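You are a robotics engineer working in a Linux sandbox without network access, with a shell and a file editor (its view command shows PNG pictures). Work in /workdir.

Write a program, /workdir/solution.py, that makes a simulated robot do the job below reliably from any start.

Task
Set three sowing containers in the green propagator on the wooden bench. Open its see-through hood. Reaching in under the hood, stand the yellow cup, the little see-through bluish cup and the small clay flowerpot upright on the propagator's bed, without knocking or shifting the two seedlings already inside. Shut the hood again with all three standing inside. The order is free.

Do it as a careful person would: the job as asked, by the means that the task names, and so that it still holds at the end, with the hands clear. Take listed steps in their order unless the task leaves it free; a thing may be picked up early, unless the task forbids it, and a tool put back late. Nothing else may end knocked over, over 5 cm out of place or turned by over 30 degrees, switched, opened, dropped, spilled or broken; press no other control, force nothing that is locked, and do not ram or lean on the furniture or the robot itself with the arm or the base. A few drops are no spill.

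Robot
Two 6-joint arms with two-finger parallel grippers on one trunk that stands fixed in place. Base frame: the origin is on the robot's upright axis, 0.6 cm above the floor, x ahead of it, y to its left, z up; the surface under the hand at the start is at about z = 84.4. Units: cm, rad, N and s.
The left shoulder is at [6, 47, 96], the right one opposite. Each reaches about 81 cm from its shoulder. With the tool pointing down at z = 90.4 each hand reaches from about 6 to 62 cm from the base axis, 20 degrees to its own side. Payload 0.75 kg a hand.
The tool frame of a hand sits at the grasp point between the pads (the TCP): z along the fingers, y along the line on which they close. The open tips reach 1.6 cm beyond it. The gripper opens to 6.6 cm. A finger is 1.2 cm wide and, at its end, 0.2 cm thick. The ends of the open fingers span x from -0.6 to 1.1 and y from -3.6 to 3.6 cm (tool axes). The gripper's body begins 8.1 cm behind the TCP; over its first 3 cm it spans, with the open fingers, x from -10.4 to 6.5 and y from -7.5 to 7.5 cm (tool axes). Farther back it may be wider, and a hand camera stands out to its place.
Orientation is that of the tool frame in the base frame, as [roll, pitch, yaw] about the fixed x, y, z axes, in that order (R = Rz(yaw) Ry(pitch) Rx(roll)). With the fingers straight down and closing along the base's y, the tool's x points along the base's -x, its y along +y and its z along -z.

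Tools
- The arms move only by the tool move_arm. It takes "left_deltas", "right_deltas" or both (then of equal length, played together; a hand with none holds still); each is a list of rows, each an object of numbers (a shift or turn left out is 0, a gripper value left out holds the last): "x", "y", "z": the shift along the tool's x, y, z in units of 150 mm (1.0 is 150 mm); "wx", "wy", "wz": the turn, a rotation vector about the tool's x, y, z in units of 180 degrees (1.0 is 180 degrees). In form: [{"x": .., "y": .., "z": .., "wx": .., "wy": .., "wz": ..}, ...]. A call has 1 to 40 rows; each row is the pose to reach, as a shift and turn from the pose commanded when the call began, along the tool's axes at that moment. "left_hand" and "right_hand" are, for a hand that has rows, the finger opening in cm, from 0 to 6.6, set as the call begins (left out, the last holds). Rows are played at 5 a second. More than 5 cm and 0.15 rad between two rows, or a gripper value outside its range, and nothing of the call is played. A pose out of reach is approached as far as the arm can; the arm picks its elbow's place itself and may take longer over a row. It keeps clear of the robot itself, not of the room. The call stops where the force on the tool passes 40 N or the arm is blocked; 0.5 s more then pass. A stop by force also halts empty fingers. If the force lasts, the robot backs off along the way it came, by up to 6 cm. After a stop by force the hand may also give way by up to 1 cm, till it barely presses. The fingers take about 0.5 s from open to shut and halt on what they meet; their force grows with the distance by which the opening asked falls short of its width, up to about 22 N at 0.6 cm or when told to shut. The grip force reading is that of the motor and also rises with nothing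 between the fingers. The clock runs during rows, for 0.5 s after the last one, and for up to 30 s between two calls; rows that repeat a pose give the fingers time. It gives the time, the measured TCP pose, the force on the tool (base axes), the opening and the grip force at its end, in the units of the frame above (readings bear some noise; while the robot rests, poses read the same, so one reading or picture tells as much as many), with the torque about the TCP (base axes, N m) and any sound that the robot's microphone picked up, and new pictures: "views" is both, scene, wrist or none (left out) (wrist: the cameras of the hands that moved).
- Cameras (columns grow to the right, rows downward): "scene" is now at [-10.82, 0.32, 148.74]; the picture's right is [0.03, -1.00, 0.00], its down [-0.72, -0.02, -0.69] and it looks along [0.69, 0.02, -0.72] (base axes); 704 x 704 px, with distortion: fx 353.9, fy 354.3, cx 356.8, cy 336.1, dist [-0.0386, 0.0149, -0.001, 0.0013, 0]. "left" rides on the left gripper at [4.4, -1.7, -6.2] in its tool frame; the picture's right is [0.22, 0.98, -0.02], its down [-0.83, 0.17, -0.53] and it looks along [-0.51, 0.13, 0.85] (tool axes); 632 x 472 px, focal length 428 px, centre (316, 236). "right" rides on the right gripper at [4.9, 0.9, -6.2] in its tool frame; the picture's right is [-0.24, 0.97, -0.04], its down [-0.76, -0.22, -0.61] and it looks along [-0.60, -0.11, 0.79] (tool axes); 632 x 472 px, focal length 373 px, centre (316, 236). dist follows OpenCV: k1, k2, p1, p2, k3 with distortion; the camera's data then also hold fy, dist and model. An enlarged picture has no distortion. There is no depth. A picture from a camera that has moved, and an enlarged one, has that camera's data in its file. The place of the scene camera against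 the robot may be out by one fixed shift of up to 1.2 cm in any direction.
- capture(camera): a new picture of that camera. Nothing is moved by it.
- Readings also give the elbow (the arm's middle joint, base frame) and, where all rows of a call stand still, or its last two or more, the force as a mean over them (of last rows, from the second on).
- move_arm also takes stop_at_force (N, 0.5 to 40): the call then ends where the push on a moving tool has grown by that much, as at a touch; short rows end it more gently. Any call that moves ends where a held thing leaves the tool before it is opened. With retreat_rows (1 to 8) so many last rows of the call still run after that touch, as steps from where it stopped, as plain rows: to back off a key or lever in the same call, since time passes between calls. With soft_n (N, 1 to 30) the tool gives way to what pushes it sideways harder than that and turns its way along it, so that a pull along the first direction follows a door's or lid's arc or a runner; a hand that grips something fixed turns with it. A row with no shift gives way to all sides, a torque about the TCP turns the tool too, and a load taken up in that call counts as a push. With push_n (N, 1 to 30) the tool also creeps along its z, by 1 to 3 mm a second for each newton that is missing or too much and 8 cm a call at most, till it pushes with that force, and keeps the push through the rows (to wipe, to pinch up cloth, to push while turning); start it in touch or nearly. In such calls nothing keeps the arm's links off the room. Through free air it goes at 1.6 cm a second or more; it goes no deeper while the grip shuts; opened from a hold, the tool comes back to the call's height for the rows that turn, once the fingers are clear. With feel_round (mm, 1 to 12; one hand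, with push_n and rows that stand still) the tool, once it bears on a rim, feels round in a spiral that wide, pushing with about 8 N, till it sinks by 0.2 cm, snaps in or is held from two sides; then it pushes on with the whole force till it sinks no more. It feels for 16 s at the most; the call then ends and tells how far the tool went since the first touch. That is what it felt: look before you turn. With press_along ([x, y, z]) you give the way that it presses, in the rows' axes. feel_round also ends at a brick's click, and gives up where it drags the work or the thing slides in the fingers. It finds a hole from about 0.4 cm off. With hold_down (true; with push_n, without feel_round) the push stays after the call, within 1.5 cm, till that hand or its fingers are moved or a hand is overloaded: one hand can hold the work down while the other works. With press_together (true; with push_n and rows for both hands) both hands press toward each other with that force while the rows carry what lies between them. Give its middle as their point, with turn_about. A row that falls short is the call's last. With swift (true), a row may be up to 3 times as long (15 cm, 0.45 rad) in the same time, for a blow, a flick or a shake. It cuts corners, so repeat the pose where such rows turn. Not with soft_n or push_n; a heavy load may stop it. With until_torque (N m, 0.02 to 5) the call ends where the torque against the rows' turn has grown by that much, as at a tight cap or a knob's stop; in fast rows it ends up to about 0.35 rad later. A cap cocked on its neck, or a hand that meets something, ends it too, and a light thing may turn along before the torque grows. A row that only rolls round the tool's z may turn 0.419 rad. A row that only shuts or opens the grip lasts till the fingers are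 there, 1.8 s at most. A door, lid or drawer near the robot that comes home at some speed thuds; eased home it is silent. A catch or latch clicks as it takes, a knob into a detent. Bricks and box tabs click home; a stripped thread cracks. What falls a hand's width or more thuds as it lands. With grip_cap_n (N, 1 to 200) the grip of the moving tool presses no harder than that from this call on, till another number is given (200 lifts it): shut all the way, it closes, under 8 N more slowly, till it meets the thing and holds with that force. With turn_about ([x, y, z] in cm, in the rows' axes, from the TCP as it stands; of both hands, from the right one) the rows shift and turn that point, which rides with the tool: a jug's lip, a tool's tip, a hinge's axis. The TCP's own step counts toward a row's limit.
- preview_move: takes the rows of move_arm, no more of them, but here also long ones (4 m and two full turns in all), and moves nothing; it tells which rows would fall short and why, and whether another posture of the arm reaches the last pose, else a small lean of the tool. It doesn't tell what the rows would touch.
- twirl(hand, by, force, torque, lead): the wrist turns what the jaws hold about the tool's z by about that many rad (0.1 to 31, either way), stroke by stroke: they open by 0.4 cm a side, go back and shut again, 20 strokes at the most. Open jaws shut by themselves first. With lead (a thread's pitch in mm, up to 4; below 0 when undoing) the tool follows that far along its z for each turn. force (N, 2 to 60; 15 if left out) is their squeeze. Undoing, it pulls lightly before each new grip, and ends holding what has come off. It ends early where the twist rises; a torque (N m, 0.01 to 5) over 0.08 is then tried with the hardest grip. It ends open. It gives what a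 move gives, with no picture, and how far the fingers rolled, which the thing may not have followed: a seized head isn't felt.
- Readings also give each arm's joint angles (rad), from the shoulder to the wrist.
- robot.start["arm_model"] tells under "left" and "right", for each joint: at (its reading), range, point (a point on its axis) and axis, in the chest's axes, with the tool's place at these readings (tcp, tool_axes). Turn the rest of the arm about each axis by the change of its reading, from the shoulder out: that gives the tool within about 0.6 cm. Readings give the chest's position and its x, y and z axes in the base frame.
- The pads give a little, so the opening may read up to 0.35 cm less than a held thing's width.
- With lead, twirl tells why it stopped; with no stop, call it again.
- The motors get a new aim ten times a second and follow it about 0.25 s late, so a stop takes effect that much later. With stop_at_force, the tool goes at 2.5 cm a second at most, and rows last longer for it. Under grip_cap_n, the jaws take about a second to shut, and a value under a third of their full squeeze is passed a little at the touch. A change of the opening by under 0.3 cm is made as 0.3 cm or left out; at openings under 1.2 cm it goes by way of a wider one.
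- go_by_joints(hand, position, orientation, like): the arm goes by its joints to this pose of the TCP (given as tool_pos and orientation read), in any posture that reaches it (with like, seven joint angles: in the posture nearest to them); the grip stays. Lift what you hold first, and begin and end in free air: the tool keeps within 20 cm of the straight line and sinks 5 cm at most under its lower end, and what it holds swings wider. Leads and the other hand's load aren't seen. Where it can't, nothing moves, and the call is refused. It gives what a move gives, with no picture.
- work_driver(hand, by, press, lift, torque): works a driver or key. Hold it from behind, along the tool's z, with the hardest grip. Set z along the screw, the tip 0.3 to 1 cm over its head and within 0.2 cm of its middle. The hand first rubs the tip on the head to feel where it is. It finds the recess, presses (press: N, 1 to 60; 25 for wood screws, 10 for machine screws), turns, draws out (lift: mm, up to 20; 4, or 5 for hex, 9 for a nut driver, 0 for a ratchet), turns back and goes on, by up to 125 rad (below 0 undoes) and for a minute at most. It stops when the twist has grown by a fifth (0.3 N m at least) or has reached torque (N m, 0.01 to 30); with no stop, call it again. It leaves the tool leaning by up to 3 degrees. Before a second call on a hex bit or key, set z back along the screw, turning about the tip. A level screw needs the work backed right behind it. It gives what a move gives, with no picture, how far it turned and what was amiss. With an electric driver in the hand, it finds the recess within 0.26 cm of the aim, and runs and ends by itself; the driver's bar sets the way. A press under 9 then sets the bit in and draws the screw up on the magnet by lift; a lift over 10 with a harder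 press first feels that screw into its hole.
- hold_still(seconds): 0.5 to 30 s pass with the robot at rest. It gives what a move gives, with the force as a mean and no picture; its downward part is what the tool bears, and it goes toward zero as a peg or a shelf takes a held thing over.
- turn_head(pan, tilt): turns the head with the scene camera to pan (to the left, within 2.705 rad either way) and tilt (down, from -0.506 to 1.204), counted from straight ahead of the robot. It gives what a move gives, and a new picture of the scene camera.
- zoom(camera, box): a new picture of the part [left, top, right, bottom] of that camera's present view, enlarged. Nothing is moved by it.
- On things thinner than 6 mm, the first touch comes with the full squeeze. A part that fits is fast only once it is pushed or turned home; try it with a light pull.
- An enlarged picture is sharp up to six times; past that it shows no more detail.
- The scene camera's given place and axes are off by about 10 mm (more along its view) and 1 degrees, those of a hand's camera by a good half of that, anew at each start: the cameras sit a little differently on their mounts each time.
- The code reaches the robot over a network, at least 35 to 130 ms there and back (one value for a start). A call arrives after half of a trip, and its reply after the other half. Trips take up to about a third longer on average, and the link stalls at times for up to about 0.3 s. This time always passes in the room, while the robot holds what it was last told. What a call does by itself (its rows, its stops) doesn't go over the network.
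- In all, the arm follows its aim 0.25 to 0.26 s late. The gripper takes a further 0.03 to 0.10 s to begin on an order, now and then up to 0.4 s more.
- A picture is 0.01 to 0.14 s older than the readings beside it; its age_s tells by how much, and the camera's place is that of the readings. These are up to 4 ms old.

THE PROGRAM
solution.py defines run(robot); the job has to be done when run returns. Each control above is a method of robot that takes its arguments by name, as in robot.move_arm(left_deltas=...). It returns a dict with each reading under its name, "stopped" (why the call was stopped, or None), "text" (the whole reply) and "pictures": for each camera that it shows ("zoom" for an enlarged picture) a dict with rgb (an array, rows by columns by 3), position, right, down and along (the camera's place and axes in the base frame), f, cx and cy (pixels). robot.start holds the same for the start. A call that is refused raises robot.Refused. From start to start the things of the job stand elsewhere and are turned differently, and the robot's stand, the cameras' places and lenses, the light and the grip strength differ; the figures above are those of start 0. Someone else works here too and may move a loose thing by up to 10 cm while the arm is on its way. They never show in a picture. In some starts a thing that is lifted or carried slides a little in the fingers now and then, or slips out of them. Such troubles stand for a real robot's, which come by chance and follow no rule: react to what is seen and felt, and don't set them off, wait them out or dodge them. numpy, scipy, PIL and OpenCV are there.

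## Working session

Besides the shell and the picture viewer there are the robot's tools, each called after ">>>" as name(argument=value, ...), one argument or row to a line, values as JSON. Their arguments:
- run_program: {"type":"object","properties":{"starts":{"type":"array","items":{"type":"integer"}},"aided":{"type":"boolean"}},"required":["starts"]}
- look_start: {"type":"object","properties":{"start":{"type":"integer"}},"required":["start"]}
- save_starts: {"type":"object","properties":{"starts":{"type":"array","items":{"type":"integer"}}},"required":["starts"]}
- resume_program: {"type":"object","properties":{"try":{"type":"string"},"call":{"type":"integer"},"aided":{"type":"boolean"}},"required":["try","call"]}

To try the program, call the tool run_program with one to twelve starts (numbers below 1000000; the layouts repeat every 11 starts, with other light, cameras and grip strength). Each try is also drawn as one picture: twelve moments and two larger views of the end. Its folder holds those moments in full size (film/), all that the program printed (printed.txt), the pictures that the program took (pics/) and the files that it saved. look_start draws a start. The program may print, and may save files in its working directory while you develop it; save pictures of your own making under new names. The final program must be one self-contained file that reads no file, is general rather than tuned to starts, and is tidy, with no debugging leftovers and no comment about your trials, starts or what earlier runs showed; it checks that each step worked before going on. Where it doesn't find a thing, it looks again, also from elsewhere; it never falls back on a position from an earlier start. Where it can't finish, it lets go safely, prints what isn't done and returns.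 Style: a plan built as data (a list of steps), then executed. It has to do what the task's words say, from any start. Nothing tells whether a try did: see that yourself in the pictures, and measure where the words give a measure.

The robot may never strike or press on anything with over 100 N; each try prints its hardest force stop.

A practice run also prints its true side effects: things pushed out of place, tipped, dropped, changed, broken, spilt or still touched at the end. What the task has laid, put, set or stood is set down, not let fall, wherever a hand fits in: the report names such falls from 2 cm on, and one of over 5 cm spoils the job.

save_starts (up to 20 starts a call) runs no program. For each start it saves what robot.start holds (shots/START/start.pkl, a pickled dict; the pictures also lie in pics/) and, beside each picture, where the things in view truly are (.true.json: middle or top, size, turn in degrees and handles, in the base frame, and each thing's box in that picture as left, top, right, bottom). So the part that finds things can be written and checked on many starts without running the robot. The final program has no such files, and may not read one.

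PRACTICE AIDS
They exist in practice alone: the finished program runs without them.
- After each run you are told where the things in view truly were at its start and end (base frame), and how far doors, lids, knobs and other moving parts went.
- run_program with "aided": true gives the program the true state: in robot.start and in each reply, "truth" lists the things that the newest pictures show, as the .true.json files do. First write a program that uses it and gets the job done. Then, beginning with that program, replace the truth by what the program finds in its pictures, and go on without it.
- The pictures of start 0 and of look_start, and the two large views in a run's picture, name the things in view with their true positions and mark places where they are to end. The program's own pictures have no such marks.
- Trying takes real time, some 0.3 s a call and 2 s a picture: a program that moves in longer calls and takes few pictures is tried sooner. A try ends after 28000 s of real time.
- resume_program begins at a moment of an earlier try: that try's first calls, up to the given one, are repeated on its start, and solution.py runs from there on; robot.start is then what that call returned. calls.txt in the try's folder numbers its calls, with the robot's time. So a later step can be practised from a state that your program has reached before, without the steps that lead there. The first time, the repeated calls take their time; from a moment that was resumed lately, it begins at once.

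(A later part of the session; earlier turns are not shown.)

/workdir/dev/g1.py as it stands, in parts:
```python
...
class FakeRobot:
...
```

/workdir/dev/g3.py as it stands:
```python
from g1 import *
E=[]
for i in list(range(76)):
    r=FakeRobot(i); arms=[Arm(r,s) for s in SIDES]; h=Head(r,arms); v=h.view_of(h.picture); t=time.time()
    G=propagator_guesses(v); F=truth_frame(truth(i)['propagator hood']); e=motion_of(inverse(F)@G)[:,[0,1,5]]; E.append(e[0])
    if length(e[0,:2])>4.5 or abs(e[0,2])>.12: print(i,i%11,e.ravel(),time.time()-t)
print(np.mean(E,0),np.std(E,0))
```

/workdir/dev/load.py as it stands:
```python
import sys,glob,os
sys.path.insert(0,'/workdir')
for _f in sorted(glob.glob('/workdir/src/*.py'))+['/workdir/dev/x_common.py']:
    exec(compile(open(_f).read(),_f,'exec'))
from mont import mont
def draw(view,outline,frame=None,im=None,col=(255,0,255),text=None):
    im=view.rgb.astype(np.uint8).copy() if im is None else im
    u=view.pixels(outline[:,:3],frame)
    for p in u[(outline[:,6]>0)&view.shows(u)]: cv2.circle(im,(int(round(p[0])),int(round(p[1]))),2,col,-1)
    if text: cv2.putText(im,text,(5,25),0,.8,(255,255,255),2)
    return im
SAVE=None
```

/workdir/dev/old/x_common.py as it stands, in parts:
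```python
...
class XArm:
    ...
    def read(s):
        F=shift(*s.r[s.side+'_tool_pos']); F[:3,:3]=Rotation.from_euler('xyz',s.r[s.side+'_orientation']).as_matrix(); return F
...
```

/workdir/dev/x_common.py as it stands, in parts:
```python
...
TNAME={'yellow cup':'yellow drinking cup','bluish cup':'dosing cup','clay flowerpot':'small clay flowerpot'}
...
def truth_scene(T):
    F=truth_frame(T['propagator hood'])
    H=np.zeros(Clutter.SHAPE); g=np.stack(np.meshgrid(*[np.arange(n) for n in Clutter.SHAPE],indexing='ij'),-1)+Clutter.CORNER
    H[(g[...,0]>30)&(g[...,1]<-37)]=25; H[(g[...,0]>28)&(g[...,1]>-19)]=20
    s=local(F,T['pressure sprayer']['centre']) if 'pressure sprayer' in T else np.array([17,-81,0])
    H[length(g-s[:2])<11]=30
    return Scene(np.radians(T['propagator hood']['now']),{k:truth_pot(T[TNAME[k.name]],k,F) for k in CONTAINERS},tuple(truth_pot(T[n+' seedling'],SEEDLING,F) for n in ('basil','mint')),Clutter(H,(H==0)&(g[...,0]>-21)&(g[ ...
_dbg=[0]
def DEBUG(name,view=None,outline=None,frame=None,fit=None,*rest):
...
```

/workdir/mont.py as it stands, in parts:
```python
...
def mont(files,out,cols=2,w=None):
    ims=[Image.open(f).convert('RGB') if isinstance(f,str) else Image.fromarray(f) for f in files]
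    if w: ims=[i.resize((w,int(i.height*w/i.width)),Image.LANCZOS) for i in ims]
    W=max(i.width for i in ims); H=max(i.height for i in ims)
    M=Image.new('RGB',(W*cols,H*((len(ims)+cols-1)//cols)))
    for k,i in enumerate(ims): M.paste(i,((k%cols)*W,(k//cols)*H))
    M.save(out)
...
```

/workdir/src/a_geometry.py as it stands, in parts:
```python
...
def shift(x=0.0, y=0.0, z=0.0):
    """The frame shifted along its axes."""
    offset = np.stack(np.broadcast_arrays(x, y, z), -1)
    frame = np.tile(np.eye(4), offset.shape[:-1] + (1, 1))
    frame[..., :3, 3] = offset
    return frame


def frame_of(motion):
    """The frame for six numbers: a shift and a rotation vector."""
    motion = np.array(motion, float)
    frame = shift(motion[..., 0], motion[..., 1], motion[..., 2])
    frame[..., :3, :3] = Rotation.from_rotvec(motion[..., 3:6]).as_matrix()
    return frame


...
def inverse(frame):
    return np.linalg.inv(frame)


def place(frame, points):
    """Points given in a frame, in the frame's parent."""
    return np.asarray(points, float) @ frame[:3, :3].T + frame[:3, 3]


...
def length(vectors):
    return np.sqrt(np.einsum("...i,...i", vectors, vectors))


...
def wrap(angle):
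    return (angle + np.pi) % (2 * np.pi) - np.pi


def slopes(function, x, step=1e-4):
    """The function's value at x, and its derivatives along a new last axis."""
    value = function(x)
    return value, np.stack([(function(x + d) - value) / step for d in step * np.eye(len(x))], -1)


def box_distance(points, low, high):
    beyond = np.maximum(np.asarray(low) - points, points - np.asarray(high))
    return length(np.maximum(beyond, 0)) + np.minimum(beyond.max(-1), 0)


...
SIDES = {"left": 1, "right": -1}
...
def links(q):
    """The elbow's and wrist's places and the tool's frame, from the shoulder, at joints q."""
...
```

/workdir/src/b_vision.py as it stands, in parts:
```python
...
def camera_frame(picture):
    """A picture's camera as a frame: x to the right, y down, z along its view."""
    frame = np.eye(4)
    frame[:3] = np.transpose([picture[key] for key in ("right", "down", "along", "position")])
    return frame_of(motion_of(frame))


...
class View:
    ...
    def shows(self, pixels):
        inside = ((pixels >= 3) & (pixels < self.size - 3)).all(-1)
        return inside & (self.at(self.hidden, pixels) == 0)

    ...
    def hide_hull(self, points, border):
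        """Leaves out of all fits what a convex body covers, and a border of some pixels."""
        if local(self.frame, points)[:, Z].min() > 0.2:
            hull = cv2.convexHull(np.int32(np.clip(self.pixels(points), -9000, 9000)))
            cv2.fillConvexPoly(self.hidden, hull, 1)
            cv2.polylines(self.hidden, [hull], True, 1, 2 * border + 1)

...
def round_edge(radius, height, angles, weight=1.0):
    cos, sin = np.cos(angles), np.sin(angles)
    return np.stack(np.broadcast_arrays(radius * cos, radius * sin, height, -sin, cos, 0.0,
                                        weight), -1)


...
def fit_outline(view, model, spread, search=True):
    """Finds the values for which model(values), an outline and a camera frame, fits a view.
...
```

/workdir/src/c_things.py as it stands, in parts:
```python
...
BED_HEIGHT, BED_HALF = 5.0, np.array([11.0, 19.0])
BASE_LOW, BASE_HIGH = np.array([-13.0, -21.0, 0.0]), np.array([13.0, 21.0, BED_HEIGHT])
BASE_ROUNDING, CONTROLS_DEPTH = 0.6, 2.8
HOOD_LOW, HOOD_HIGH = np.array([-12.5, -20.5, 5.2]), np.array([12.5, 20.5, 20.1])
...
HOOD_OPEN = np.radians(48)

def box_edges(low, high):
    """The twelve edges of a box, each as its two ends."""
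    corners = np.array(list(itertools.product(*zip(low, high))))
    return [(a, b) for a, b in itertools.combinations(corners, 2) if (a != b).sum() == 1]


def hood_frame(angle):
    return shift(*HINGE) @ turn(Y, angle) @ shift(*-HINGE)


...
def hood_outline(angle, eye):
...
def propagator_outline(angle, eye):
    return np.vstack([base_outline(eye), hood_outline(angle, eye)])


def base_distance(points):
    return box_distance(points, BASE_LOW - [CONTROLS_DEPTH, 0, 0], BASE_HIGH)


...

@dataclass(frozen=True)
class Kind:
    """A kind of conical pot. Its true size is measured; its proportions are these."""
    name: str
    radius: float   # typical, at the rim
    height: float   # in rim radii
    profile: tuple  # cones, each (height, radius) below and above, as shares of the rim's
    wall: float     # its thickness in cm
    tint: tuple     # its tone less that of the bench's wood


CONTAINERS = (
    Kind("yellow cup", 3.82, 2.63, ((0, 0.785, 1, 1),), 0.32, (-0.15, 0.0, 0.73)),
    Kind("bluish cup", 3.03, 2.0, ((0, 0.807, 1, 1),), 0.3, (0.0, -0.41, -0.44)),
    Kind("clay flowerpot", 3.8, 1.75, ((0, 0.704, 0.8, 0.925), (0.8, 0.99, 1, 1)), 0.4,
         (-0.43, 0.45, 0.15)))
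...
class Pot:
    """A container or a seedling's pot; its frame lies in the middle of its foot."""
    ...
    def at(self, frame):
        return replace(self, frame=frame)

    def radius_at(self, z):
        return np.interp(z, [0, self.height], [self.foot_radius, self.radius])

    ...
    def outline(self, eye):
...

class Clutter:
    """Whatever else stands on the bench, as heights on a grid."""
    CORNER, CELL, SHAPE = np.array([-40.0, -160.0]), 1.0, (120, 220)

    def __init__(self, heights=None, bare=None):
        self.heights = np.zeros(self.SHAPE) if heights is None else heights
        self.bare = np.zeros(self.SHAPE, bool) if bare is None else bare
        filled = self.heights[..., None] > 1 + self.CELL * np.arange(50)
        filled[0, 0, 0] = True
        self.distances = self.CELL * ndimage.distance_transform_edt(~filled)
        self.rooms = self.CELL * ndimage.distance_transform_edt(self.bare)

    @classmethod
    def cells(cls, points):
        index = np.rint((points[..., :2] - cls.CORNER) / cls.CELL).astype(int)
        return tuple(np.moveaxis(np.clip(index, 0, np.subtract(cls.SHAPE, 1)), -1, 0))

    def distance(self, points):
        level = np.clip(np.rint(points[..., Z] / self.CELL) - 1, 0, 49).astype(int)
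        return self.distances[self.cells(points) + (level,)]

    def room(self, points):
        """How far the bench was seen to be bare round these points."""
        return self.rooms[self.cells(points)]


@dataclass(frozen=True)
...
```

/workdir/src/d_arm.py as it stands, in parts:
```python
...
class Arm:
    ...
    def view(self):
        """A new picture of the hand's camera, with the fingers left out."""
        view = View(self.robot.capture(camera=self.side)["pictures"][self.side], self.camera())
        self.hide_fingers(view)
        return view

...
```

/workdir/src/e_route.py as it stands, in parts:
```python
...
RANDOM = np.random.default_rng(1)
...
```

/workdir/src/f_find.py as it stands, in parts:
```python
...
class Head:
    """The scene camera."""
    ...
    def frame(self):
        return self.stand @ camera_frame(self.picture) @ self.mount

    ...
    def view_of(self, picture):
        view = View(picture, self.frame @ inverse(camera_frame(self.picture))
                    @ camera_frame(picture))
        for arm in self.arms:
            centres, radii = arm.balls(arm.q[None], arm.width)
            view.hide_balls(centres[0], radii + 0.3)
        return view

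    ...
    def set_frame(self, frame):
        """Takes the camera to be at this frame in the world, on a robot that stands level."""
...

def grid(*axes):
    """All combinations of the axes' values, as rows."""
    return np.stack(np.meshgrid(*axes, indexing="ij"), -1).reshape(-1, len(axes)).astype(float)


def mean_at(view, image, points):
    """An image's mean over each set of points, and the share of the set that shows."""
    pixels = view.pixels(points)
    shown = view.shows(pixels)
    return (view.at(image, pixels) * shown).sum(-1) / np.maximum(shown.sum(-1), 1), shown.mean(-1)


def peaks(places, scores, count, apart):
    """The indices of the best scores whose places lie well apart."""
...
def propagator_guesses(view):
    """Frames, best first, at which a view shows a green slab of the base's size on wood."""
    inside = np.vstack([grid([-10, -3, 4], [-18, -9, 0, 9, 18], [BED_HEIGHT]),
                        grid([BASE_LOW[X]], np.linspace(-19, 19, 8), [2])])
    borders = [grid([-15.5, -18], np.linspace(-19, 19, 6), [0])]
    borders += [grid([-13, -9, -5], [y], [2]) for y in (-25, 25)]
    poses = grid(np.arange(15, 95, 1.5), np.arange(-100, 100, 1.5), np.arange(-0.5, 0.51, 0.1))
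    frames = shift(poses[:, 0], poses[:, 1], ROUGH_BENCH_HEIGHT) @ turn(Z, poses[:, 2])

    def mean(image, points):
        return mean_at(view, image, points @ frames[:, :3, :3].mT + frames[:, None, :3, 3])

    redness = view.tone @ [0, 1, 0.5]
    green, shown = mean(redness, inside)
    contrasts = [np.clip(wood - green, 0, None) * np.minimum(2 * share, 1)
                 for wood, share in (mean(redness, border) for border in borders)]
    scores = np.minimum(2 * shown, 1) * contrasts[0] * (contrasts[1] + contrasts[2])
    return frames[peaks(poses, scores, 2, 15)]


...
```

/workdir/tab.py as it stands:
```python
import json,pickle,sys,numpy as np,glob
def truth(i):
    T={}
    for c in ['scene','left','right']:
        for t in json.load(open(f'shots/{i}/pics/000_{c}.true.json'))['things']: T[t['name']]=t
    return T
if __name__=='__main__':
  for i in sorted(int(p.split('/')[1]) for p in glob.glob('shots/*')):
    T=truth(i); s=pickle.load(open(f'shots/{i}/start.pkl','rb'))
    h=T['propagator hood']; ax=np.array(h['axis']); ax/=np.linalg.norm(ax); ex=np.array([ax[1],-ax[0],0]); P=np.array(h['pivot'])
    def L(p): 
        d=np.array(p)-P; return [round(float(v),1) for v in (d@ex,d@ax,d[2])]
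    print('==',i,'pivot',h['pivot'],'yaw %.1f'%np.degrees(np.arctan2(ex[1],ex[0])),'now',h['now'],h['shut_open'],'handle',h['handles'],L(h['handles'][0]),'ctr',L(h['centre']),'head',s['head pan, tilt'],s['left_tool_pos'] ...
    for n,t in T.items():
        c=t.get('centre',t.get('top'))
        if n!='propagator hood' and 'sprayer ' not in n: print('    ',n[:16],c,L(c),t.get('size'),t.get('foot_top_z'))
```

```bash
cd /workdir && sed -i 's/redness = view.tone @ \[0, 1, 0.5\]/redness = view.tone @ [0.5, 1, 0]/' src/f_find.py && python3 dev/g3.py && python3 - <<'EOF'
p='/workdir/src/c_things.py'; s=open(p).read()
s=s.replace('''    def radius_at(self, z):''','''    def varied(self, values):
        """The pot shifted (three values), tilted about its rim (two), scaled and stretched."""
        rim = shift(z=self.height)
        return Pot(self.kind, self.frame @ rim @ frame_of([*values[:5], 0]) @ inverse(rim),
                   self.radius * (1 + values[5]), self.height * (1 + values[5] + values[6]))

    def radius_at(self, z):''')
s=s.replace('''    tint: tuple     # its tone less that of the bench's wood
''','''    tint: tuple     # its tone less that of the bench's wood

    def standing(self, foot):
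        return Pot(self, shift(*foot), self.radius, self.radius * self.height)
''')
s=s.replace(s[s.index('class Clutter:'):s.index('@dataclass(frozen=True)\nclass Scene')],'''class Clutter:
    """Whatever else stands on the bench, as filled cells of a grid over it."""
    CORNER, CELL, SHAPE = np.array([-30.0, -150.0, 0.0]), 1.5, (64, 140, 32)

    def __init__(self, filled, bare):
        self.filled, self.bare = filled, bare
        self.distances = self.CELL * ndimage.distance_transform_edt(~filled)
        self.rooms = self.CELL * ndimage.distance_transform_edt(bare)

    @classmethod
    def centres(cls):
        return cls.CORNER + cls.CELL * np.moveaxis(np.indices(cls.SHAPE), 0, -1)

    def look_up(self, table, points):
        cells = np.moveaxis((points - self.CORNER) / self.CELL, -1, 0)[:table.ndim]
        return ndimage.map_coordinates(table, cells, order=1, mode="nearest")

    def distance(self, points):
        return self.look_up(self.distances, points)

    def room(self, points):
        """How far the bench was seen to be bare round these points."""
        return self.look_up(self.rooms, points)


''')
open(p,'w').write(s)
p='/workdir/dev/x_common.py'; s=open(p).read()
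s=s.replace("H=np.zeros(Clutter.SHAPE); g=np.stack(np.meshgrid(*[np.arange(n) for n in Clutter.SHAPE],indexing='ij'),-1)+Clutter.CORNER","H=np.zeros(Clutter.SHAPE[:2]); G=Clutter.centres(); g=G[:,:,0,:2]")
s=s.replace("Clutter(H,(H==0)","Clutter(G[...,2]<H[...,None],(H==0)")
open(p,'w').write(s)
EOF
cat > src/h_pots.py <<'EOF'
# --------------------------------------------------------------------------------------
# Finding the containers, the seedlings and whatever else stands about
# --------------------------------------------------------------------------------------

def pot_spread(along=0.0, up=0.0, tilt=0.0, size=0.0, stretch=0.0):
    return np.array([along, along, up, tilt, tilt, size, stretch]) + 1e-5


def fit_pot(view, pot, spread, search=True):
    """The pot where a view shows it, and the fit."""
    fit = fit_outline(view, lambda values: (pot.varied(values).outline(view.eye), view.frame),
                      spread, search)
    DEBUG(pot.kind.name, view, pot.varied(fit.values).outline(view.eye), None, fit)
    return pot.varied(fit.values), fit


def hide_propagator(view, angle):
    view.hide_hull(box_corners(BASE_LOW - [CONTROLS_DEPTH, 0, 0], BASE_HIGH), 4)
    view.hide_hull(place(hood_frame(angle), box_corners(HOOD_LOW, HOOD_HIGH)), 4)


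def wood_tone(view, points):
    pixels = view.pixels(points)
    tones = view.at(view.tone, pixels[view.shows(pixels)])
    return np.median(tones, 0) if len(tones) > 10 else None


def wood_round_base(view):
    """The tone of the wood on which the propagator stands."""
    points = grid(np.arange(-19, 12), np.arange(-35, 36), [0])
    return wood_tone(view, points[(base_distance(points) > 1)
                                  & (base_distance(0.9 * points + 0.1 * view.eye * [1, 1, 0]) > 1)])


def blob_scores(view, image, centres, radius):
    """How much higher an image is within balls of this radius than round them."""
    ring = radius * round_edge(1, 0, np.arange(12) * np.pi / 6)[:, :3] @ view.frame[:3, :3].T
    inside, shown = mean_at(view, image, centres[:, None] + np.vstack([0.3 * ring[::3], 0.7 * ring]))
    outside, _ = mean_at(view, image, centres[:, None] + 1.7 * ring)
    return (inside - outside) * np.minimum(2 * shown, 1)


def ground_under(points):
    """Points dropped onto the bench or the bed."""
    points = points * [1, 1, 0]
    points[..., Z] = BED_HEIGHT * (box_distance(points, BASE_LOW, BASE_HIGH) <= 0)
    return points


def likeness(view, kind, wood):
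    """For each pixel, how much it has a container's colour (0 to 1)."""
    leeway = np.array([0.25, 0.13, 0.15]) + 0.25 * np.abs(kind.tint)
    return np.exp(-0.5 * (((view.tone - wood - kind.tint) / leeway) ** 2).sum(-1))


def container_guesses(view, kind):
    """Places, best first, where a view shows a patch of a container's colour and size."""
    feet = ground_under(grid(np.arange(-22, 50), np.arange(-110, 45), [0]))
    centres = feet + [0, 0, kind.radius * kind.height / 2]
    scores = blob_scores(view, likeness(view, kind, wood_round_base(view)), centres, kind.radius)
    return [(feet[i], scores[i]) for i in peaks(view.pixels(centres), scores, 3, 20)]


EOF
python3 - <<'EOF'
p='/workdir/src/c_things.py'; s=open(p).read()
s=s.replace('''def box_edges(low, high):
    """The twelve edges of a box, each as its two ends."""
    corners = np.array(list(itertools.product(*zip(low, high))))
    return [(a, b) for a, b in itertools.combinations(corners, 2) if (a != b).sum() == 1]
''','''def box_corners(low, high):
    return grid(*zip(low, high))


def box_edges(low, high):
    """The twelve edges of a box, each as its two ends."""
    return [(a, b) for a, b in itertools.combinations(box_corners(low, high), 2)
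            if (a != b).sum() == 1]
''')
open(p,'w').write(s)
p='/workdir/src/f_find.py'; s=open(p).read()
g=s[s.index('def grid('):s.index('def mean_at')]; open(p,'w').write(s.replace(g,''))
p='/workdir/src/a_geometry.py'; s=open(p).read(); open(p,'w').write(s.replace('def slopes(',g+'def slopes('))
EOF
cat > dev/g4.py <<'EOF'
from g1 import *
R={k:[] for k in CONTAINERS}
for i in list(range(76)):
    r=FakeRobot(i); arms=[Arm(r,s) for s in SIDES]; h=Head(r,arms); sc,stand=truth_scene(truth(i)); h.set_frame(stand@camera_frame(h.picture)); v=h.view_of(h.picture)
    for k in CONTAINERS:
        G=container_guesses(v,k); e=[length(f-sc.containers[k].foot) for f,s in G]; j=np.argmin(e)
        R[k].append((G[j][1],max(s for n,(f,s) in enumerate(G) if n!=j)))
        if j or e[0]>5 or G[0][1]<G[1][1]*1.3: print(i,i%11,k.name,np.round(e,1),[(f,round(float(s),2)) for f,s in G])
for k in R: print(k.name,np.percentile(R[k],[0,10,50,90,100],axis=0).T)
EOF
python3 dev/g4.py | sed 's/array//g'
```

```text
1 1 [  0.01  -4.87   0.08 -14.53  12.05   0.08] 0.8267486095428467
4 4 [  3.04  -3.69  -0.06 -31.25  27.97   0.24] 0.844245433807373
12 1 [-11.37  13.17   0.08   1.86  -2.07  -0.12] 0.854071855545044
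14 3 [-35.6   39.34   0.51   0.39  -0.53   0.01] 0.8372395038604736
18 7 [   4.53    1.11    0.01   44.46 -101.66    0.21] 0.8542571067810059
23 1 [  0.01  -4.87   0.08 -10.45  20.61  -0.02] 0.9677906036376953
25 3 [-35.6   39.34   0.51   0.39  -0.53   0.01] 1.7969422340393066
34 1 [  1.31  -6.54  -0.02 -12.12  19.3    0.08] 0.8675236701965332
40 7 [ 4.86 -1.88  0.01  4.71 13.2   0.01] 0.8338658809661865
45 1 [  0.01  -4.87  -0.02 -14.34  13.53   0.08] 0.8546435832977295
56 1 [  1.49  -5.05  -0.02 -14.9    9.07   0.18] 0.8181610107421875
[-0.04  0.45  0.02] [6.18 6.87 0.09]
0 0 yellow cup [5.5 3.4 3.7] [(([ -5., -47.,   0.]), 0.42), (([  1., -52.,   0.]), 0.26), (([ -6., -51.,   0.]), 0.16)]
0 0 clay flowerpot [ 3.1 52.2 59.5] [(([  2., -28.,   0.]), 0.62), (([44.,  1.,  0.]), 0.54), (([44., 12.,  0.]), 0.51)]
1 1 yellow cup [49.9  5.   5.3] [(([ 44., -86.,   0.]), 0.59), (([ 15., -44.,   0.]), 0.47), (([ 25., -42.,   0.]), 0.28)]
1 1 bluish cup [ 1.2 59.  60.5] [(([ -2., -27.,   0.]), 0.86), (([-22.,  29.,   0.]), 0.67), (([ 13., -85.,   0.]), 0.34)]
2 2 yellow cup [3.6 2.7 9.7] [(([  5., -50.,   0.]), 0.36), (([  1., -46.,   0.]), 0.29), (([  9., -55.,   0.]), 0.14)]
2 2 clay flowerpot [ 4.3  0.8 50.2] [(([  5., -34.,   0.]), 0.38), (([  1., -36.,   0.]), 0.29), (([41., -5.,  0.]), 0.18)]
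3 3 yellow cup [63.9  4.1 68.7] [(([ 48., -90.,   0.]), 0.47), (([ 20., -36.,   0.]), 0.42), (([ 49., -95.,   0.]), 0.19)]
3 3 clay flowerpot [ 5.7 34.8  4.6] [(([ 27., -22.,   0.]), 0.79), (([47.,  1.,  0.]), 0.24), (([ 20., -27.,   0.]), 0.17)]
5 5 yellow cup [ 6.3  2.2 12.7] [(([ 10., -59.,   0.]), 0.69), (([  4., -53.,   0.]), 0.57), (([ 17., -60.,   0.]), 0.23)]
5 5 clay flowerpot [3.1 3.1 5.3] [(([  3., -43.,   0.]), 0.8), (([ -3., -42.,   0.]), 0.29), (([  1., -47.,   0.]), 0.24)]
6 6 yellow cup [52.2  5.5  1.1] [(([ 19., -97.,   0.]), 0.39), (([-20., -55.,   0.]), 0.36), (([-14., -57.,   0.]), 0.34)]
9 9 yellow cup [47.4  0.7 56.7] [(([ 41., -91.,   0.]), 0.6), (([  7., -58.,   0.]), 0.45), (([  39., -105.,    0.]), 0.36)]
11 0 yellow cup [ 1.8 62.1  9. ] [(([ -1., -53.,   0.]), 0.51), (([  22., -109.,    0.]), 0.41), (([  3., -59.,   0.]), 0.26)]
11 0 clay flowerpot [58.9 51.5  2.3] [(([46.,  9.,  0.]), 0.57), (([46., -3.,  0.]), 0.52), (([  4., -33.,   0.]), 0.52)]
12 1 yellow cup [ 7.6  3.8 51.7] [(([ 27., -40.,   0.]), 0.37), (([ 16., -42.,   0.]), 0.34), (([ 49., -85.,   0.]), 0.23)]
14 3 yellow cup [ 1.9 58.5 52.8] [(([ 17., -33.,   0.]), 0.45), (([ 49., -83.,   0.]), 0.39), (([ 49., -76.,   0.]), 0.21)]
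15 4 yellow cup [ 5.8 57.3  3.1] [(([ 14., -37.,   0.]), 0.66), (([ 45., -84.,   0.]), 0.57), (([  6., -41.,   0.]), 0.43)]
19 8 yellow cup [ 4.4 57.8  0.7] [(([-17., -39.,   0.]), 0.48), (([ 21., -88.,   0.]), 0.33), (([-13., -42.,   0.]), 0.25)]
20 9 yellow cup [39.7  2.5 49. ] [(([ 33., -88.,   0.]), 0.74), (([  4., -58.,   0.]), 0.73), (([  31., -101.,    0.]), 0.39)]
21 10 yellow cup [ 1.9 50.1  9. ] [(([  5., -44.,   0.]), 0.62), (([ 35., -85.,   0.]), 0.57), (([ -2., -45.,   0.]), 0.32)]
23 1 yellow cup [45.9  6.9  3.5] [(([ 39., -84.,   0.]), 0.57), (([ 13., -44.,   0.]), 0.53), (([ 23., -41.,   0.]), 0.35)]
28 6 yellow cup [ 1.2 55.7  5. ] [(([-14., -58.,   0.]), 0.6), (([  21., -100.,    0.]), 0.49), (([-20., -57.,   0.]), 0.33)]
31 9 yellow cup [ 1.6 50.9 62. ] [(([  7., -60.,   0.]), 0.26), (([ 42., -95.,   0.]), 0.2), (([  41., -110.,    0.]), 0.13)]
32 10 yellow cup [51.5 64.9 58.8] [(([ 36., -86.,   0.]), 0.63), (([  37., -101.,    0.]), 0.33), (([ 37., -94.,   0.]), 0.33)]
33 0 yellow cup [ 1.2 59.8  7.5] [(([ -2., -53.,   0.]), 0.52), (([  23., -106.,    0.]), 0.49), (([  5., -53.,   0.]), 0.16)]
34 1 yellow cup [49.9  5.4  5.3] [(([ 42., -87.,   0.]), 0.7), (([ 15., -45.,   0.]), 0.45), (([ 25., -43.,   0.]), 0.24)]
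35 2 yellow cup [ 3.1 63.1  5.5] [(([ -1., -47.,   0.]), 0.59), (([  20., -109.,    0.]), 0.51), (([  5., -53.,   0.]), 0.42)]
36 3 yellow cup [ 1.1 59.3 10.9] [(([ 17., -34.,   0.]), 0.51), (([ 44., -87.,   0.]), 0.45), (([ 27., -34.,   0.]), 0.11)]
38 5 yellow cup [3.6 4.2 9.4] [(([  3., -52.,   0.]), 0.64), (([  8., -58.,   0.]), 0.55), (([ -2., -49.,   0.]), 0.23)]
40 7 yellow cup [ 4.3  2.9 12. ] [(([-12., -63.,   0.]), 0.35), (([-17., -58.,   0.]), 0.16), (([ -6., -68.,   0.]), 0.14)]
40 7 clay flowerpot [ 5.9 52.9  3.9] [(([ 10., -36.,   0.]), 0.83), (([49., -4.,  0.]), 0.18), (([  1., -33.,   0.]), 0.11)]
41 8 yellow cup [ 1.4 58.9  5.3] [(([-12., -41.,   0.]), 0.53), (([ 20., -90.,   0.]), 0.47), (([-18., -39.,   0.]), 0.21)]
42 9 yellow cup [45.3  0.7 61.2] [(([ 38., -91.,   0.]), 0.62), (([  7., -59.,   0.]), 0.6), (([  41., -109.,    0.]), 0.38)]
44 0 clay flowerpot [ 5.3 61.  55.1] [(([  8., -30.,   0.]), 0.38), (([48., 10.,  0.]), 0.25), (([49., -1.,  0.]), 0.25)]
47 3 yellow cup [ 2.  56.7 69.2] [(([ 15., -33.,   0.]), 0.72), (([ 44., -84.,   0.]), 0.57), (([ 44., -98.,   0.]), 0.3)]
48 4 yellow cup [57.2 69.1 62.6] [(([ 46., -83.,   0.]), 0.65), (([ 44., -99.,   0.]), 0.37), (([ 43., -92.,   0.]), 0.37)]
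48 4 clay flowerpot [36.6 46.6  2.7] [(([47.,  6.,  0.]), 0.47), (([47., 17.,  0.]), 0.44), (([ 28., -28.,   0.]), 0.37)]
50 6 clay flowerpot [56.5  3.1 70.5] [(([46., -4.,  0.]), 0.29), (([  9., -50.,   0.]), 0.23), (([49., 11.,  0.]), 0.17)]
52 8 yellow cup [ 0.9 64.2 71.7] [(([-14., -42.,   0.]), 0.44), (([ 22., -95.,   0.]), 0.37), (([  25., -102.,    0.]), 0.32)]
52 8 clay flowerpot [ 2.7 53.8 63.7] [(([  8., -39.,   0.]), 0.69), (([48., -2.,  0.]), 0.56), (([49., 11.,  0.]), 0.45)]
53 9 yellow cup [ 3.8 38.9 53.7] [(([  3., -57.,   0.]), 0.58), (([ 33., -87.,   0.]), 0.47), (([  35., -104.,    0.]), 0.34)]
53 9 clay flowerpot [ 5.2 45.2 57.5] [(([  9., -35.,   0.]), 0.7), (([41.,  1.,  0.]), 0.54), (([42., 15.,  0.]), 0.37)]
54 10 yellow cup [53.5  1.9  6.1] [(([ 38., -87.,   0.]), 0.75), (([  5., -44.,   0.]), 0.43), (([ 13., -43.,   0.]), 0.36)]
54 10 clay flowerpot [42.6  3.1 49.9] [(([49.,  3.,  0.]), 0.46), (([ 20., -24.,   0.]), 0.44), (([48., 14.,  0.]), 0.26)]
56 1 yellow cup [ 0.7 50.8 65.7] [(([ 20., -43.,   0.]), 0.75), (([ 44., -87.,   0.]), 0.68), (([  45., -103.,    0.]), 0.41)]
56 1 clay flowerpot [23.3  1.8 33.4] [(([42., -4.,  0.]), 0.21), (([ 31., -26.,   0.]), 0.2), (([34.,  8.,  0.]), 0.11)]
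57 2 yellow cup [6.2 0.9 5.4] [(([  6., -53.,   0.]), 0.37), (([  1., -48.,   0.]), 0.29), (([  7., -49.,   0.]), 0.12)]
58 3 yellow cup [ 2.5 60.7  8.9] [(([ 17., -37.,   0.]), 0.54), (([ 45., -88.,   0.]), 0.51), (([ 25., -34.,   0.]), 0.2)]
59 4 yellow cup [ 2.3 56.5 71. ] [(([ 11., -39.,   0.]), 0.67), (([ 45., -83.,   0.]), 0.52), (([  46., -100.,    0.]), 0.31)]
60 5 clay flowerpot [ 3.1 57.8  3.1] [(([  3., -43.,   0.]), 0.64), (([43., -3.,  0.]), 0.34), (([ -3., -42.,   0.]), 0.29)]
63 8 yellow cup [60.3  0.7  5. ] [(([ 21., -91.,   0.]), 0.64), (([-13., -42.,   0.]), 0.37), (([-17., -38.,   0.]), 0.19)]
65 10 yellow cup [ 4.1  3.9 13.2] [(([ 11., -43.,   0.]), 0.6), (([  3., -44.,   0.]), 0.33), (([ 20., -42.,   0.]), 0.32)]
69 3 yellow cup [ 0.9 58.  67. ] [(([ 17., -35.,   0.]), 0.76), (([ 43., -86.,   0.]), 0.59), (([ 43., -96.,   0.]), 0.33)]
70 4 clay flowerpot [ 5.1 35.2 52.6] [(([ 34., -23.,   0.]), 0.59), (([46.,  5.,  0.]), 0.37), (([48., 23.,  0.]), 0.18)]
71 5 yellow cup [ 2.6  5.6 60.6] [(([  5., -52.,   0.]), 0.31), (([ 10., -58.,   0.]), 0.29), (([  32., -109.,    0.]), 0.21)]
yellow cup [[0.16 0.29 0.57 0.73 0.78]
 [0.12 0.21 0.39 0.61 0.75]]
bluish cup [[0.71 0.74 0.86 0.91 0.93]
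 [0.28 0.31 0.39 0.48 0.67]]
clay flowerpot [[0.11 0.35 0.69 0.8  0.85]
 [0.09 0.17 0.32 0.52 0.83]]
```

```bash
cd /workdir && cat > dev/g5.py <<'EOF'
from g1 import *
import json
ims=[np.full((700,700,3),255,np.uint8) for _ in range(2)]; crops=[]
for i in list(range(76)):
    r=FakeRobot(i); arms=[Arm(r,s) for s in SIDES]; h=Head(r,arms); sc,stand=truth_scene(truth(i)); h.set_frame(stand@camera_frame(h.picture)); v=h.view_of(h.picture)
    w=wood_round_base(v); B={t['name']:t['box'] for t in json.load(open(f'shots/{i}/pics/000_scene.true.json'))['things'] if 'box' in t}
    sets=[]
    for k,col in zip(CONTAINERS,((200,160,0),(0,0,255),(255,0,0))):
        l,t,rr,b=B[TNAME[k.name]]; dx,dy=(rr-l)//4,(b-t)//5
        P=v.tone[t+dy:b-dy,l+dx:rr-dx].reshape(-1,3)-w; sets.append((P[RANDOM.integers(len(P),size=40)],col))
        if i in (32,48,31,50,56,2,40,71,44,0): crops.append(cv2.resize(r.start['pictures']['scene']['rgb'][t-15:b+15,l-15:rr+15],(140,160)))
    sets.append((v.at(v.tone,v.pixels(np.c_[RANDOM.uniform(-17,20,60),RANDOM.uniform(-65,-24,60),np.zeros(60)]))-w,(0,150,0)))
    for P,col in sets:
        for p in P:
            cv2.circle(ims[0],(int(350+300*p[1]),int(450-300*p[2])),1,col,-1)
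            cv2.circle(ims[1],(int(350+300*p[0]),int(450-300*(p[2]+p[1]))),1,col,-1)
for im in ims: im[450::-60,::3]=0; im[450::60,::3]=0; im[::3,50::60]=0; im[450]=0; im[:,350]=0
top=np.hstack(ims); rows=np.vstack([np.hstack(crops[j::3]) for j in (0,2)])
mont([np.vstack([top,rows])],'pics/m.png',1)
EOF
python3 dev/g5.py
```

```text
(no output)
```

View /workdir/pics/m.png

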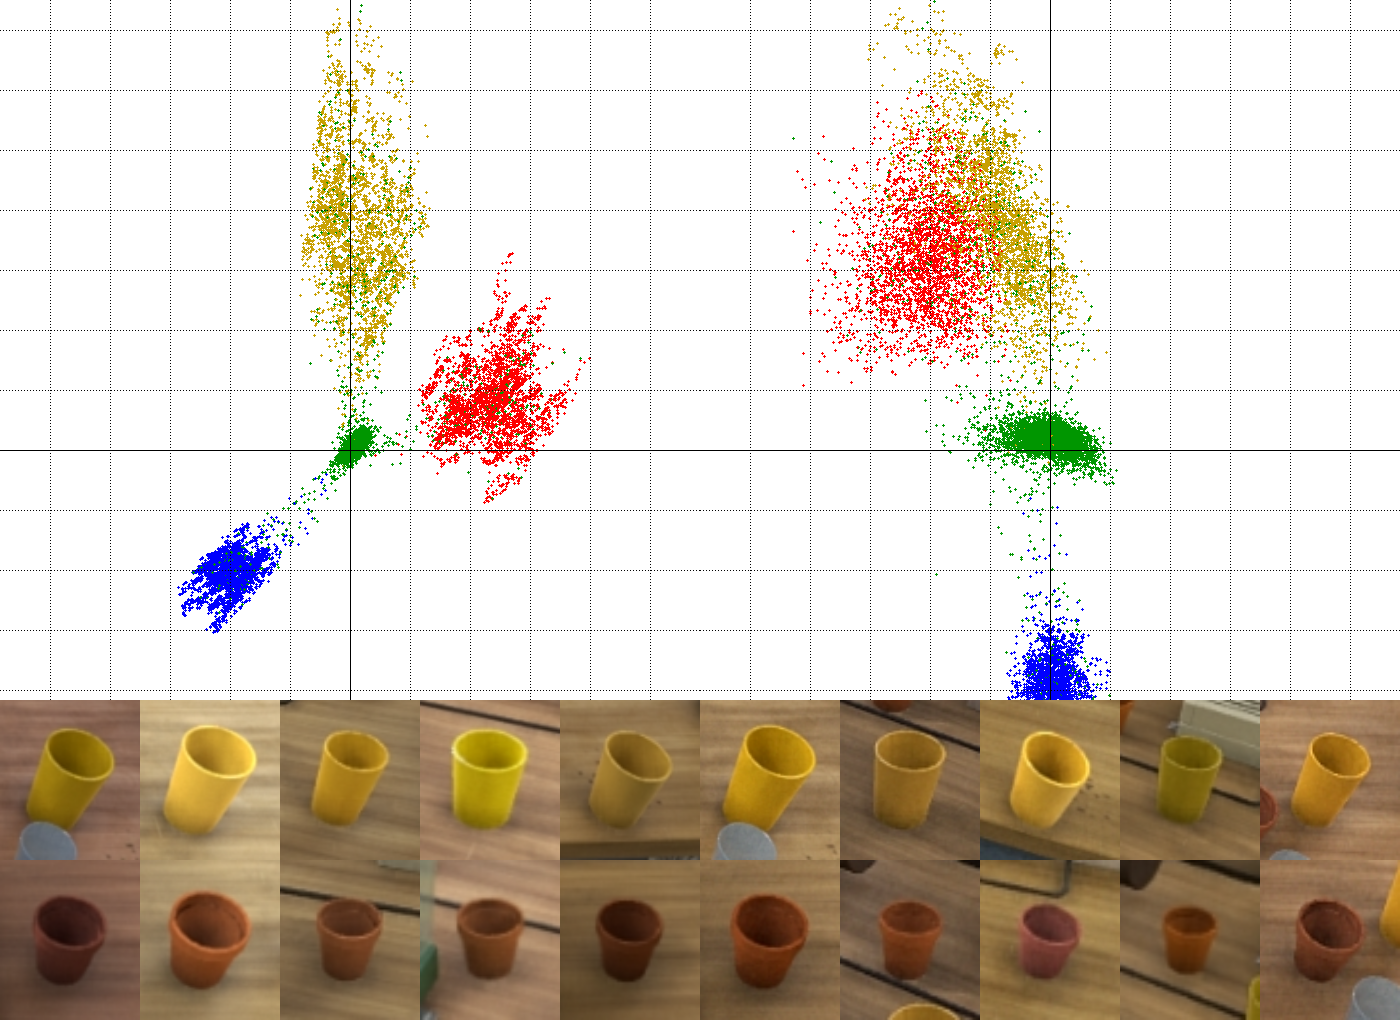

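```bash
cd /workdir && python3 - <<'EOF'
p='/workdir/src/h_pots.py'; s=open(p).read()
s=s[:s.index('def likeness(')]+'''def woodness(view, wood):
    """For each pixel, how much it has the wood's colour (0 to 1)."""
    return np.clip(1.7 - length((view.tone - wood) * [0.25, 1, 1]) / 0.14, 0, 1)


def likeness(view, kind, wood):
    """For each pixel, how much it has a container's colour (0 to 1)."""
    light, red, yellow = np.moveaxis(view.tone - wood, -1, 0)
    hue = wrap(np.arctan2(yellow, red) - np.arctan2(kind.tint[2], kind.tint[1]))
    return (1 - woodness(view, wood)) * np.exp(-(hue / 0.65) ** 4
                                               - ((light - kind.tint[0]) / 0.45) ** 4)


def container_guesses(view, kind, wood):
    """Places, best first, where a view shows a patch of a container's colour and size."""
    feet = ground_under(grid(np.arange(-22, 50), np.arange(-110, 45), [0]))
    centres = feet + [0, 0, kind.radius * kind.height / 2]
    image = likeness(view, kind, wood) - woodness(view, wood) / 2
    scores = np.minimum(blob_scores(view, image, centres, kind.radius),
                        2 * blob_scores(view, likeness(view, kind, wood), centres, kind.radius))
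    return [(feet[i], scores[i]) for i in peaks(view.pixels(centres), scores, 3, 30)]


'''
open(p,'w').write(s)
EOF
sed -i 's/container_guesses(v,k)/container_guesses(v,k,wood_round_base(v))/; s/e\[0\]>5/e[0]>7/' dev/g4.py; python3 dev/g4.py | sed 's/array//g'
```

```text
1 1 yellow cup [ 0.8 50.1 55.7] [(([ 19., -42.,   0.]), 1.29), (([ 46., -85.,   0.]), 1.0), (([ 45., -92.,   0.]), 0.42)]
3 3 yellow cup [ 3.2 64.4 57.6] [(([ 19., -36.,   0.]), 1.46), (([ 49., -90.,   0.]), 1.32), (([ 49., -82.,   0.]), 0.26)]
3 3 bluish cup [ 2.8 43.  60.1] [(([  1., -26.,   0.]), 1.1), (([ 39., -40.,   0.]), 0.91), (([ 39., -69.,   0.]), 0.9)]
5 5 yellow cup [ 6.3  4.4 55.8] [(([ 10., -59.,   0.]), 1.25), (([  2., -52.,   0.]), 0.59), (([  27., -106.,    0.]), 0.21)]
6 6 yellow cup [ 2.  52.3 62.1] [(([-17., -57.,   0.]), 1.4), (([ 18., -98.,   0.]), 1.08), (([  21., -108.,    0.]), 0.56)]
12 1 yellow cup [ 1.9 51.7 55.7] [(([ 21., -41.,   0.]), 1.2), (([ 49., -85.,   0.]), 1.03), (([ 47., -91.,   0.]), 0.53)]
12 1 bluish cup [ 2.5 54.4 49.8] [(([  0., -24.,   0.]), 1.19), (([ 37., -65.,   0.]), 0.98), (([ 16., -73.,   0.]), 0.8)]
14 3 bluish cup [ 1.4 38.8 50.9] [(([  0., -23.,   0.]), 1.12), (([ 36., -36.,   0.]), 0.95), (([ 16., -72.,   0.]), 0.78)]
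15 4 yellow cup [ 2.  57.9 61.2] [(([ 10., -38.,   0.]), 1.29), (([ 46., -84.,   0.]), 1.09), (([ 42., -91.,   0.]), 0.58)]
15 4 bluish cup [ 1.8 37.4 53.2] [(([  2., -24.,   0.]), 1.11), (([ 36., -38.,   0.]), 0.94), (([ 35., -66.,   0.]), 0.88)]
16 5 yellow cup [ 4.2 58.8  6.6] [(([  9., -57.,   0.]), 1.24), (([  30., -108.,    0.]), 1.02), (([  2., -49.,   0.]), 0.55)]
16 5 bluish cup [ 0.9 63.  51.2] [(([ -9., -45.,   0.]), 1.49), (([  14., -104.,    0.]), 1.2), (([ 34., -19.,   0.]), 0.81)]
20 9 bluish cup [ 2.  77.3 32.9] [(([  2., -27.,   0.]), 1.27), (([  11., -103.,    0.]), 1.01), (([ 34., -39.,   0.]), 0.92)]
23 1 bluish cup [77.8  1.2 49.3] [(([47., 35.,  0.]), 1.34), (([ -2., -27.,   0.]), 1.21), (([ 11., -74.,   0.]), 0.85)]
25 3 bluish cup [ 1.  39.8 57.3] [(([ -1., -25.,   0.]), 1.12), (([ 36., -39.,   0.]), 0.87), (([ 37., -67.,   0.]), 0.79)]
26 4 bluish cup [ 0.7 37.4 53.8] [(([  1., -26.,   0.]), 1.15), (([ 36., -38.,   0.]), 0.94), (([ 36., -66.,   0.]), 0.88)]
31 9 bluish cup [ 1.6 84.1 41.4] [(([  5., -27.,   0.]), 1.38), (([  17., -109.,    0.]), 1.22), (([ 42., -10.,   0.]), 0.88)]
32 10 yellow cup [ 1.7 52.7 57.9] [(([  6., -45.,   0.]), 1.35), (([ 38., -86.,   0.]), 1.04), (([ 37., -93.,   0.]), 0.64)]
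32 10 bluish cup [ 1.5 71.6 74. ] [(([-14., -40.,   0.]), 1.5), (([  14., -105.,    0.]), 1.37), (([-7., 35.,  0.]), 0.91)]
34 1 yellow cup [ 1.6 52.1 46.9] [(([ 20., -44.,   0.]), 1.25), (([ 45., -88.,   0.]), 1.22), (([ 49., -79.,   0.]), 0.43)]
36 3 yellow cup [ 1.1 61.1 55.2] [(([ 17., -34.,   0.]), 1.47), (([ 46., -88.,   0.]), 1.18), (([ 49., -79.,   0.]), 0.18)]
47 3 bluish cup [80.6  2.1 38.2] [(([  15., -103.,    0.]), 1.15), (([ -3., -24.,   0.]), 1.08), (([ 35., -37.,   0.]), 0.89)]
53 9 bluish cup [ 3.8 77.4 33.3] [(([  0., -26.,   0.]), 1.35), (([  12., -103.,    0.]), 1.12), (([ 33., -10.,   0.]), 0.82)]
54 10 yellow cup [ 1.2 55.3 47.8] [(([  8., -44.,   0.]), 1.39), (([ 41., -87.,   0.]), 1.24), (([ 40., -78.,   0.]), 0.49)]
56 1 bluish cup [ 1.2 37.4 55.2] [(([ -2., -27.,   0.]), 1.23), (([31., -7.,  0.]), 1.08), (([ 36., -67.,   0.]), 0.92)]
57 2 bluish cup [ 1.6 57.3 65.5] [(([-12., -26.,   0.]), 1.45), (([  3., -80.,   0.]), 1.41), (([ 37., -67.,   0.]), 0.99)]
58 3 bluish cup [ 2.2 40.6 56.8] [(([  0., -26.,   0.]), 1.16), (([ 36., -41.,   0.]), 0.93), (([ 35., -68.,   0.]), 0.9)]
59 4 yellow cup [ 3.6 59.2 71.2] [(([ 12., -38.,   0.]), 1.28), (([ 49., -83.,   0.]), 1.05), (([ 48., -99.,   0.]), 0.55)]
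59 4 bluish cup [82.1  2.6 40. ] [(([  16., -106.,    0.]), 1.16), (([  3., -24.,   0.]), 1.13), (([ 39., -37.,   0.]), 0.96)]
63 8 yellow cup [ 0.7 60.3 56.5] [(([-13., -42.,   0.]), 1.42), (([ 21., -91.,   0.]), 1.1), (([ 26., -82.,   0.]), 0.32)]
63 8 bluish cup [ 1.  78.6 43.8] [(([ -5., -29.,   0.]), 1.5), (([  17., -104.,    0.]), 1.32), (([ 37., -37.,   0.]), 0.9)]
65 10 yellow cup [ 9.2 60.6  2.9] [(([ 16., -42.,   0.]), 1.22), (([ 47., -89.,   0.]), 0.94), (([  4., -44.,   0.]), 0.88)]
65 10 bluish cup [ 2.3 73.3 81.9] [(([-11., -38.,   0.]), 1.49), (([  16., -106.,    0.]), 1.16), (([-8., 43.,  0.]), 0.99)]
67 1 yellow cup [ 1.9 49.5 42.5] [(([ 21., -41.,   0.]), 1.31), (([ 48., -83.,   0.]), 1.03), (([ 47., -75.,   0.]), 0.55)]
69 3 bluish cup [ 0.9 39.8 38.4] [(([  0., -24.,   0.]), 1.06), (([ 36., -39.,   0.]), 0.84), (([34., -8.,  0.]), 0.75)]
70 4 yellow cup [ 3.6 55.  60.4] [(([ 12., -38.,   0.]), 1.25), (([ 45., -81.,   0.]), 1.02), (([ 42., -90.,   0.]), 0.5)]
70 4 bluish cup [ 1.8 53.1 37.1] [(([  2., -24.,   0.]), 1.12), (([ 36., -65.,   0.]), 0.97), (([ 36., -37.,   0.]), 0.95)]
72 6 yellow cup [ 1.1 59.8 66.1] [(([-14., -57.,   0.]), 1.42), (([  26., -101.,    0.]), 1.19), (([  25., -110.,    0.]), 0.55)]
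74 8 bluish cup [ 1.1 76.5 40.6] [(([ -6., -30.,   0.]), 1.5), (([  13., -103.,    0.]), 1.4), (([  0., -69.,   0.]), 0.81)]
yellow cup [[0.59 1.24 1.37 1.48 1.5 ]
 [0.05 0.38 0.93 1.13 1.32]]
bluish cup [[1.06 1.14 1.42 1.5  1.5 ]
 [0.67 0.83 0.91 1.16 1.41]]
clay flowerpot [[1.05 1.41 1.47 1.49 1.5 ]
 [0.26 0.43 0.67 0.82 0.86]]
```

```bash
cd /workdir && cat > dev/g6.py <<'EOF'
from g1 import *
for P in [(0,-.337,1.588,0,1.9,0),(0,-.75,1.85,0,2,0),(1.57,-.75,1.85,0,2,0),(1.57,-.95,2.75,0,.6,0),(1.57,-1.1,2.75,0,.6,0),(1.57,-1.2,2.6,0,.9,0),(1.57,-.4,1.3,0,1.9,0),(1.57,-.3,1.0,0,1.,0),(2,-.4,1.4,0,1.9,0),(2,-.2,1.3,0,1.7,0),(1.2,-1.1,2.75,0,.6,0)]:
  out=[]
  for i in (1,3,4,9,10,6):
    r=FakeRobot(i); arms=[Arm(r,s) for s in SIDES]; h=Head(r,arms); sc,stand=truth_scene(truth(i)); h.set_frame(stand@camera_frame(h.picture))
    for a in arms:
        q=np.array(P)*[SIDES[a.side],1,1,1,1,1]; a.reading=dict(a.reading); a.reading[a.side+'_joint angles']=np.insert(q*a.signs,2,0)
    v=h.view_of(h.picture); o=propagator_outline(0,v.eye); o2=hood_outline(HOOD_OPEN,v.eye)
    out.append((np.average(v.shows(v.pixels(o[:,:3])),weights=o[:,6]),v.shows(v.pixels(grid(np.arange(-20,30),np.arange(-65,-22),[0]))).mean()))
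  e,w,t=links(P); print(P,np.array(out).T.ravel(),e,w,t[:3,3])
EOF
python3 dev/g6.py
```

```text
(0, -0.337, 1.588, 0, 1.9, 0) [0.63 0.89 0.8  0.92 0.87 0.99 1.   1.   1.   1.   1.   1.  ] [-4.3   0.   30.28] [24.18  0.   39.71] [23.99  0.   19.73]
(0, -0.75, 1.85, 0, 2, 0) [0.72 0.92 0.56 0.95 0.65 1.   1.   1.   1.   1.   1.   1.  ] [-16.09   0.    26.01] [10.65  0.   39.62] [11.48  0.   19.66]
(1.57, -0.75, 1.85, 0, 2, 0) [0.4  1.   0.53 0.95 0.64 1.   0.99 1.   1.   1.   1.   1.  ] [ -0.01 -16.09  26.01] [ 0.01 10.65 39.62] [ 0.01 11.48 19.66]
(1.57, -0.95, 2.75, 0, 0.6, 0) [0.69 1.   0.96 1.   0.98 1.   0.9  1.   0.95 1.   1.   1.  ] [ -0.02 -20.94  22.3 ] [ 0.01  8.28 15.48] [ 0.02 21.77  0.75]
(1.57, -1.1, 2.75, 0, 0.6, 0) [0.72 1.   1.   1.   1.   1.   0.89 1.   0.95 1.   0.99 1.  ] [ -0.02 -24.03  18.92] [ 0.    5.87 16.54] [ 0.02 21.42  3.99]
(1.57, -1.2, 2.6, 0, 0.9, 0) [0.56 1.   1.   1.   1.   1.   0.9  1.   0.96 1.   1.   1.  ] [ -0.02 -25.8   16.42] [ 0.    3.76 21.52] [ 0.01 18.66  8.21]
(1.57, -0.4, 1.3, 0, 1.9, 0) [0.52 1.   0.69 1.   0.9  1.   1.   1.   1.   1.   1.   1.  ] [-0.   -6.2  29.95] [ 0.01 17.3  48.6 ] [ 0.02 24.   29.77]
(1.57, -0.3, 1.0, 0, 1.0, 0) [0.51 1.   0.84 1.   0.95 1.   1.   1.   1.   1.   1.   1.  ] [-0.   -3.18 30.42] [ 0.01 16.15 53.37] [ 0.03 35.96 50.79]
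(2, -0.4, 1.4, 0, 1.9, 0) [0.52 1.   0.6  1.   0.84 1.   1.   1.   1.   1.   1.   1.  ] [ 2.58 -5.63 29.95] [-7.93 17.32 46.16] [-9.92 21.67 26.76]
(2, -0.2, 1.3, 0, 1.7, 0) [0.6  1.   0.92 1.   1.   1.   1.   1.   1.   1.   1.   1.  ] [ 0.05 -0.11 30.58] [-11.08  24.2   44.19] [-13.86  30.29  25.37]
(1.2, -1.1, 2.75, 0, 0.6, 0) [0.63 1.   0.97 1.   0.98 1.   1.   1.   1.   1.   1.   1.  ] [ -8.71 -22.4   18.92] [ 2.13  5.47 16.54] [ 7.76 19.96  3.99]
```

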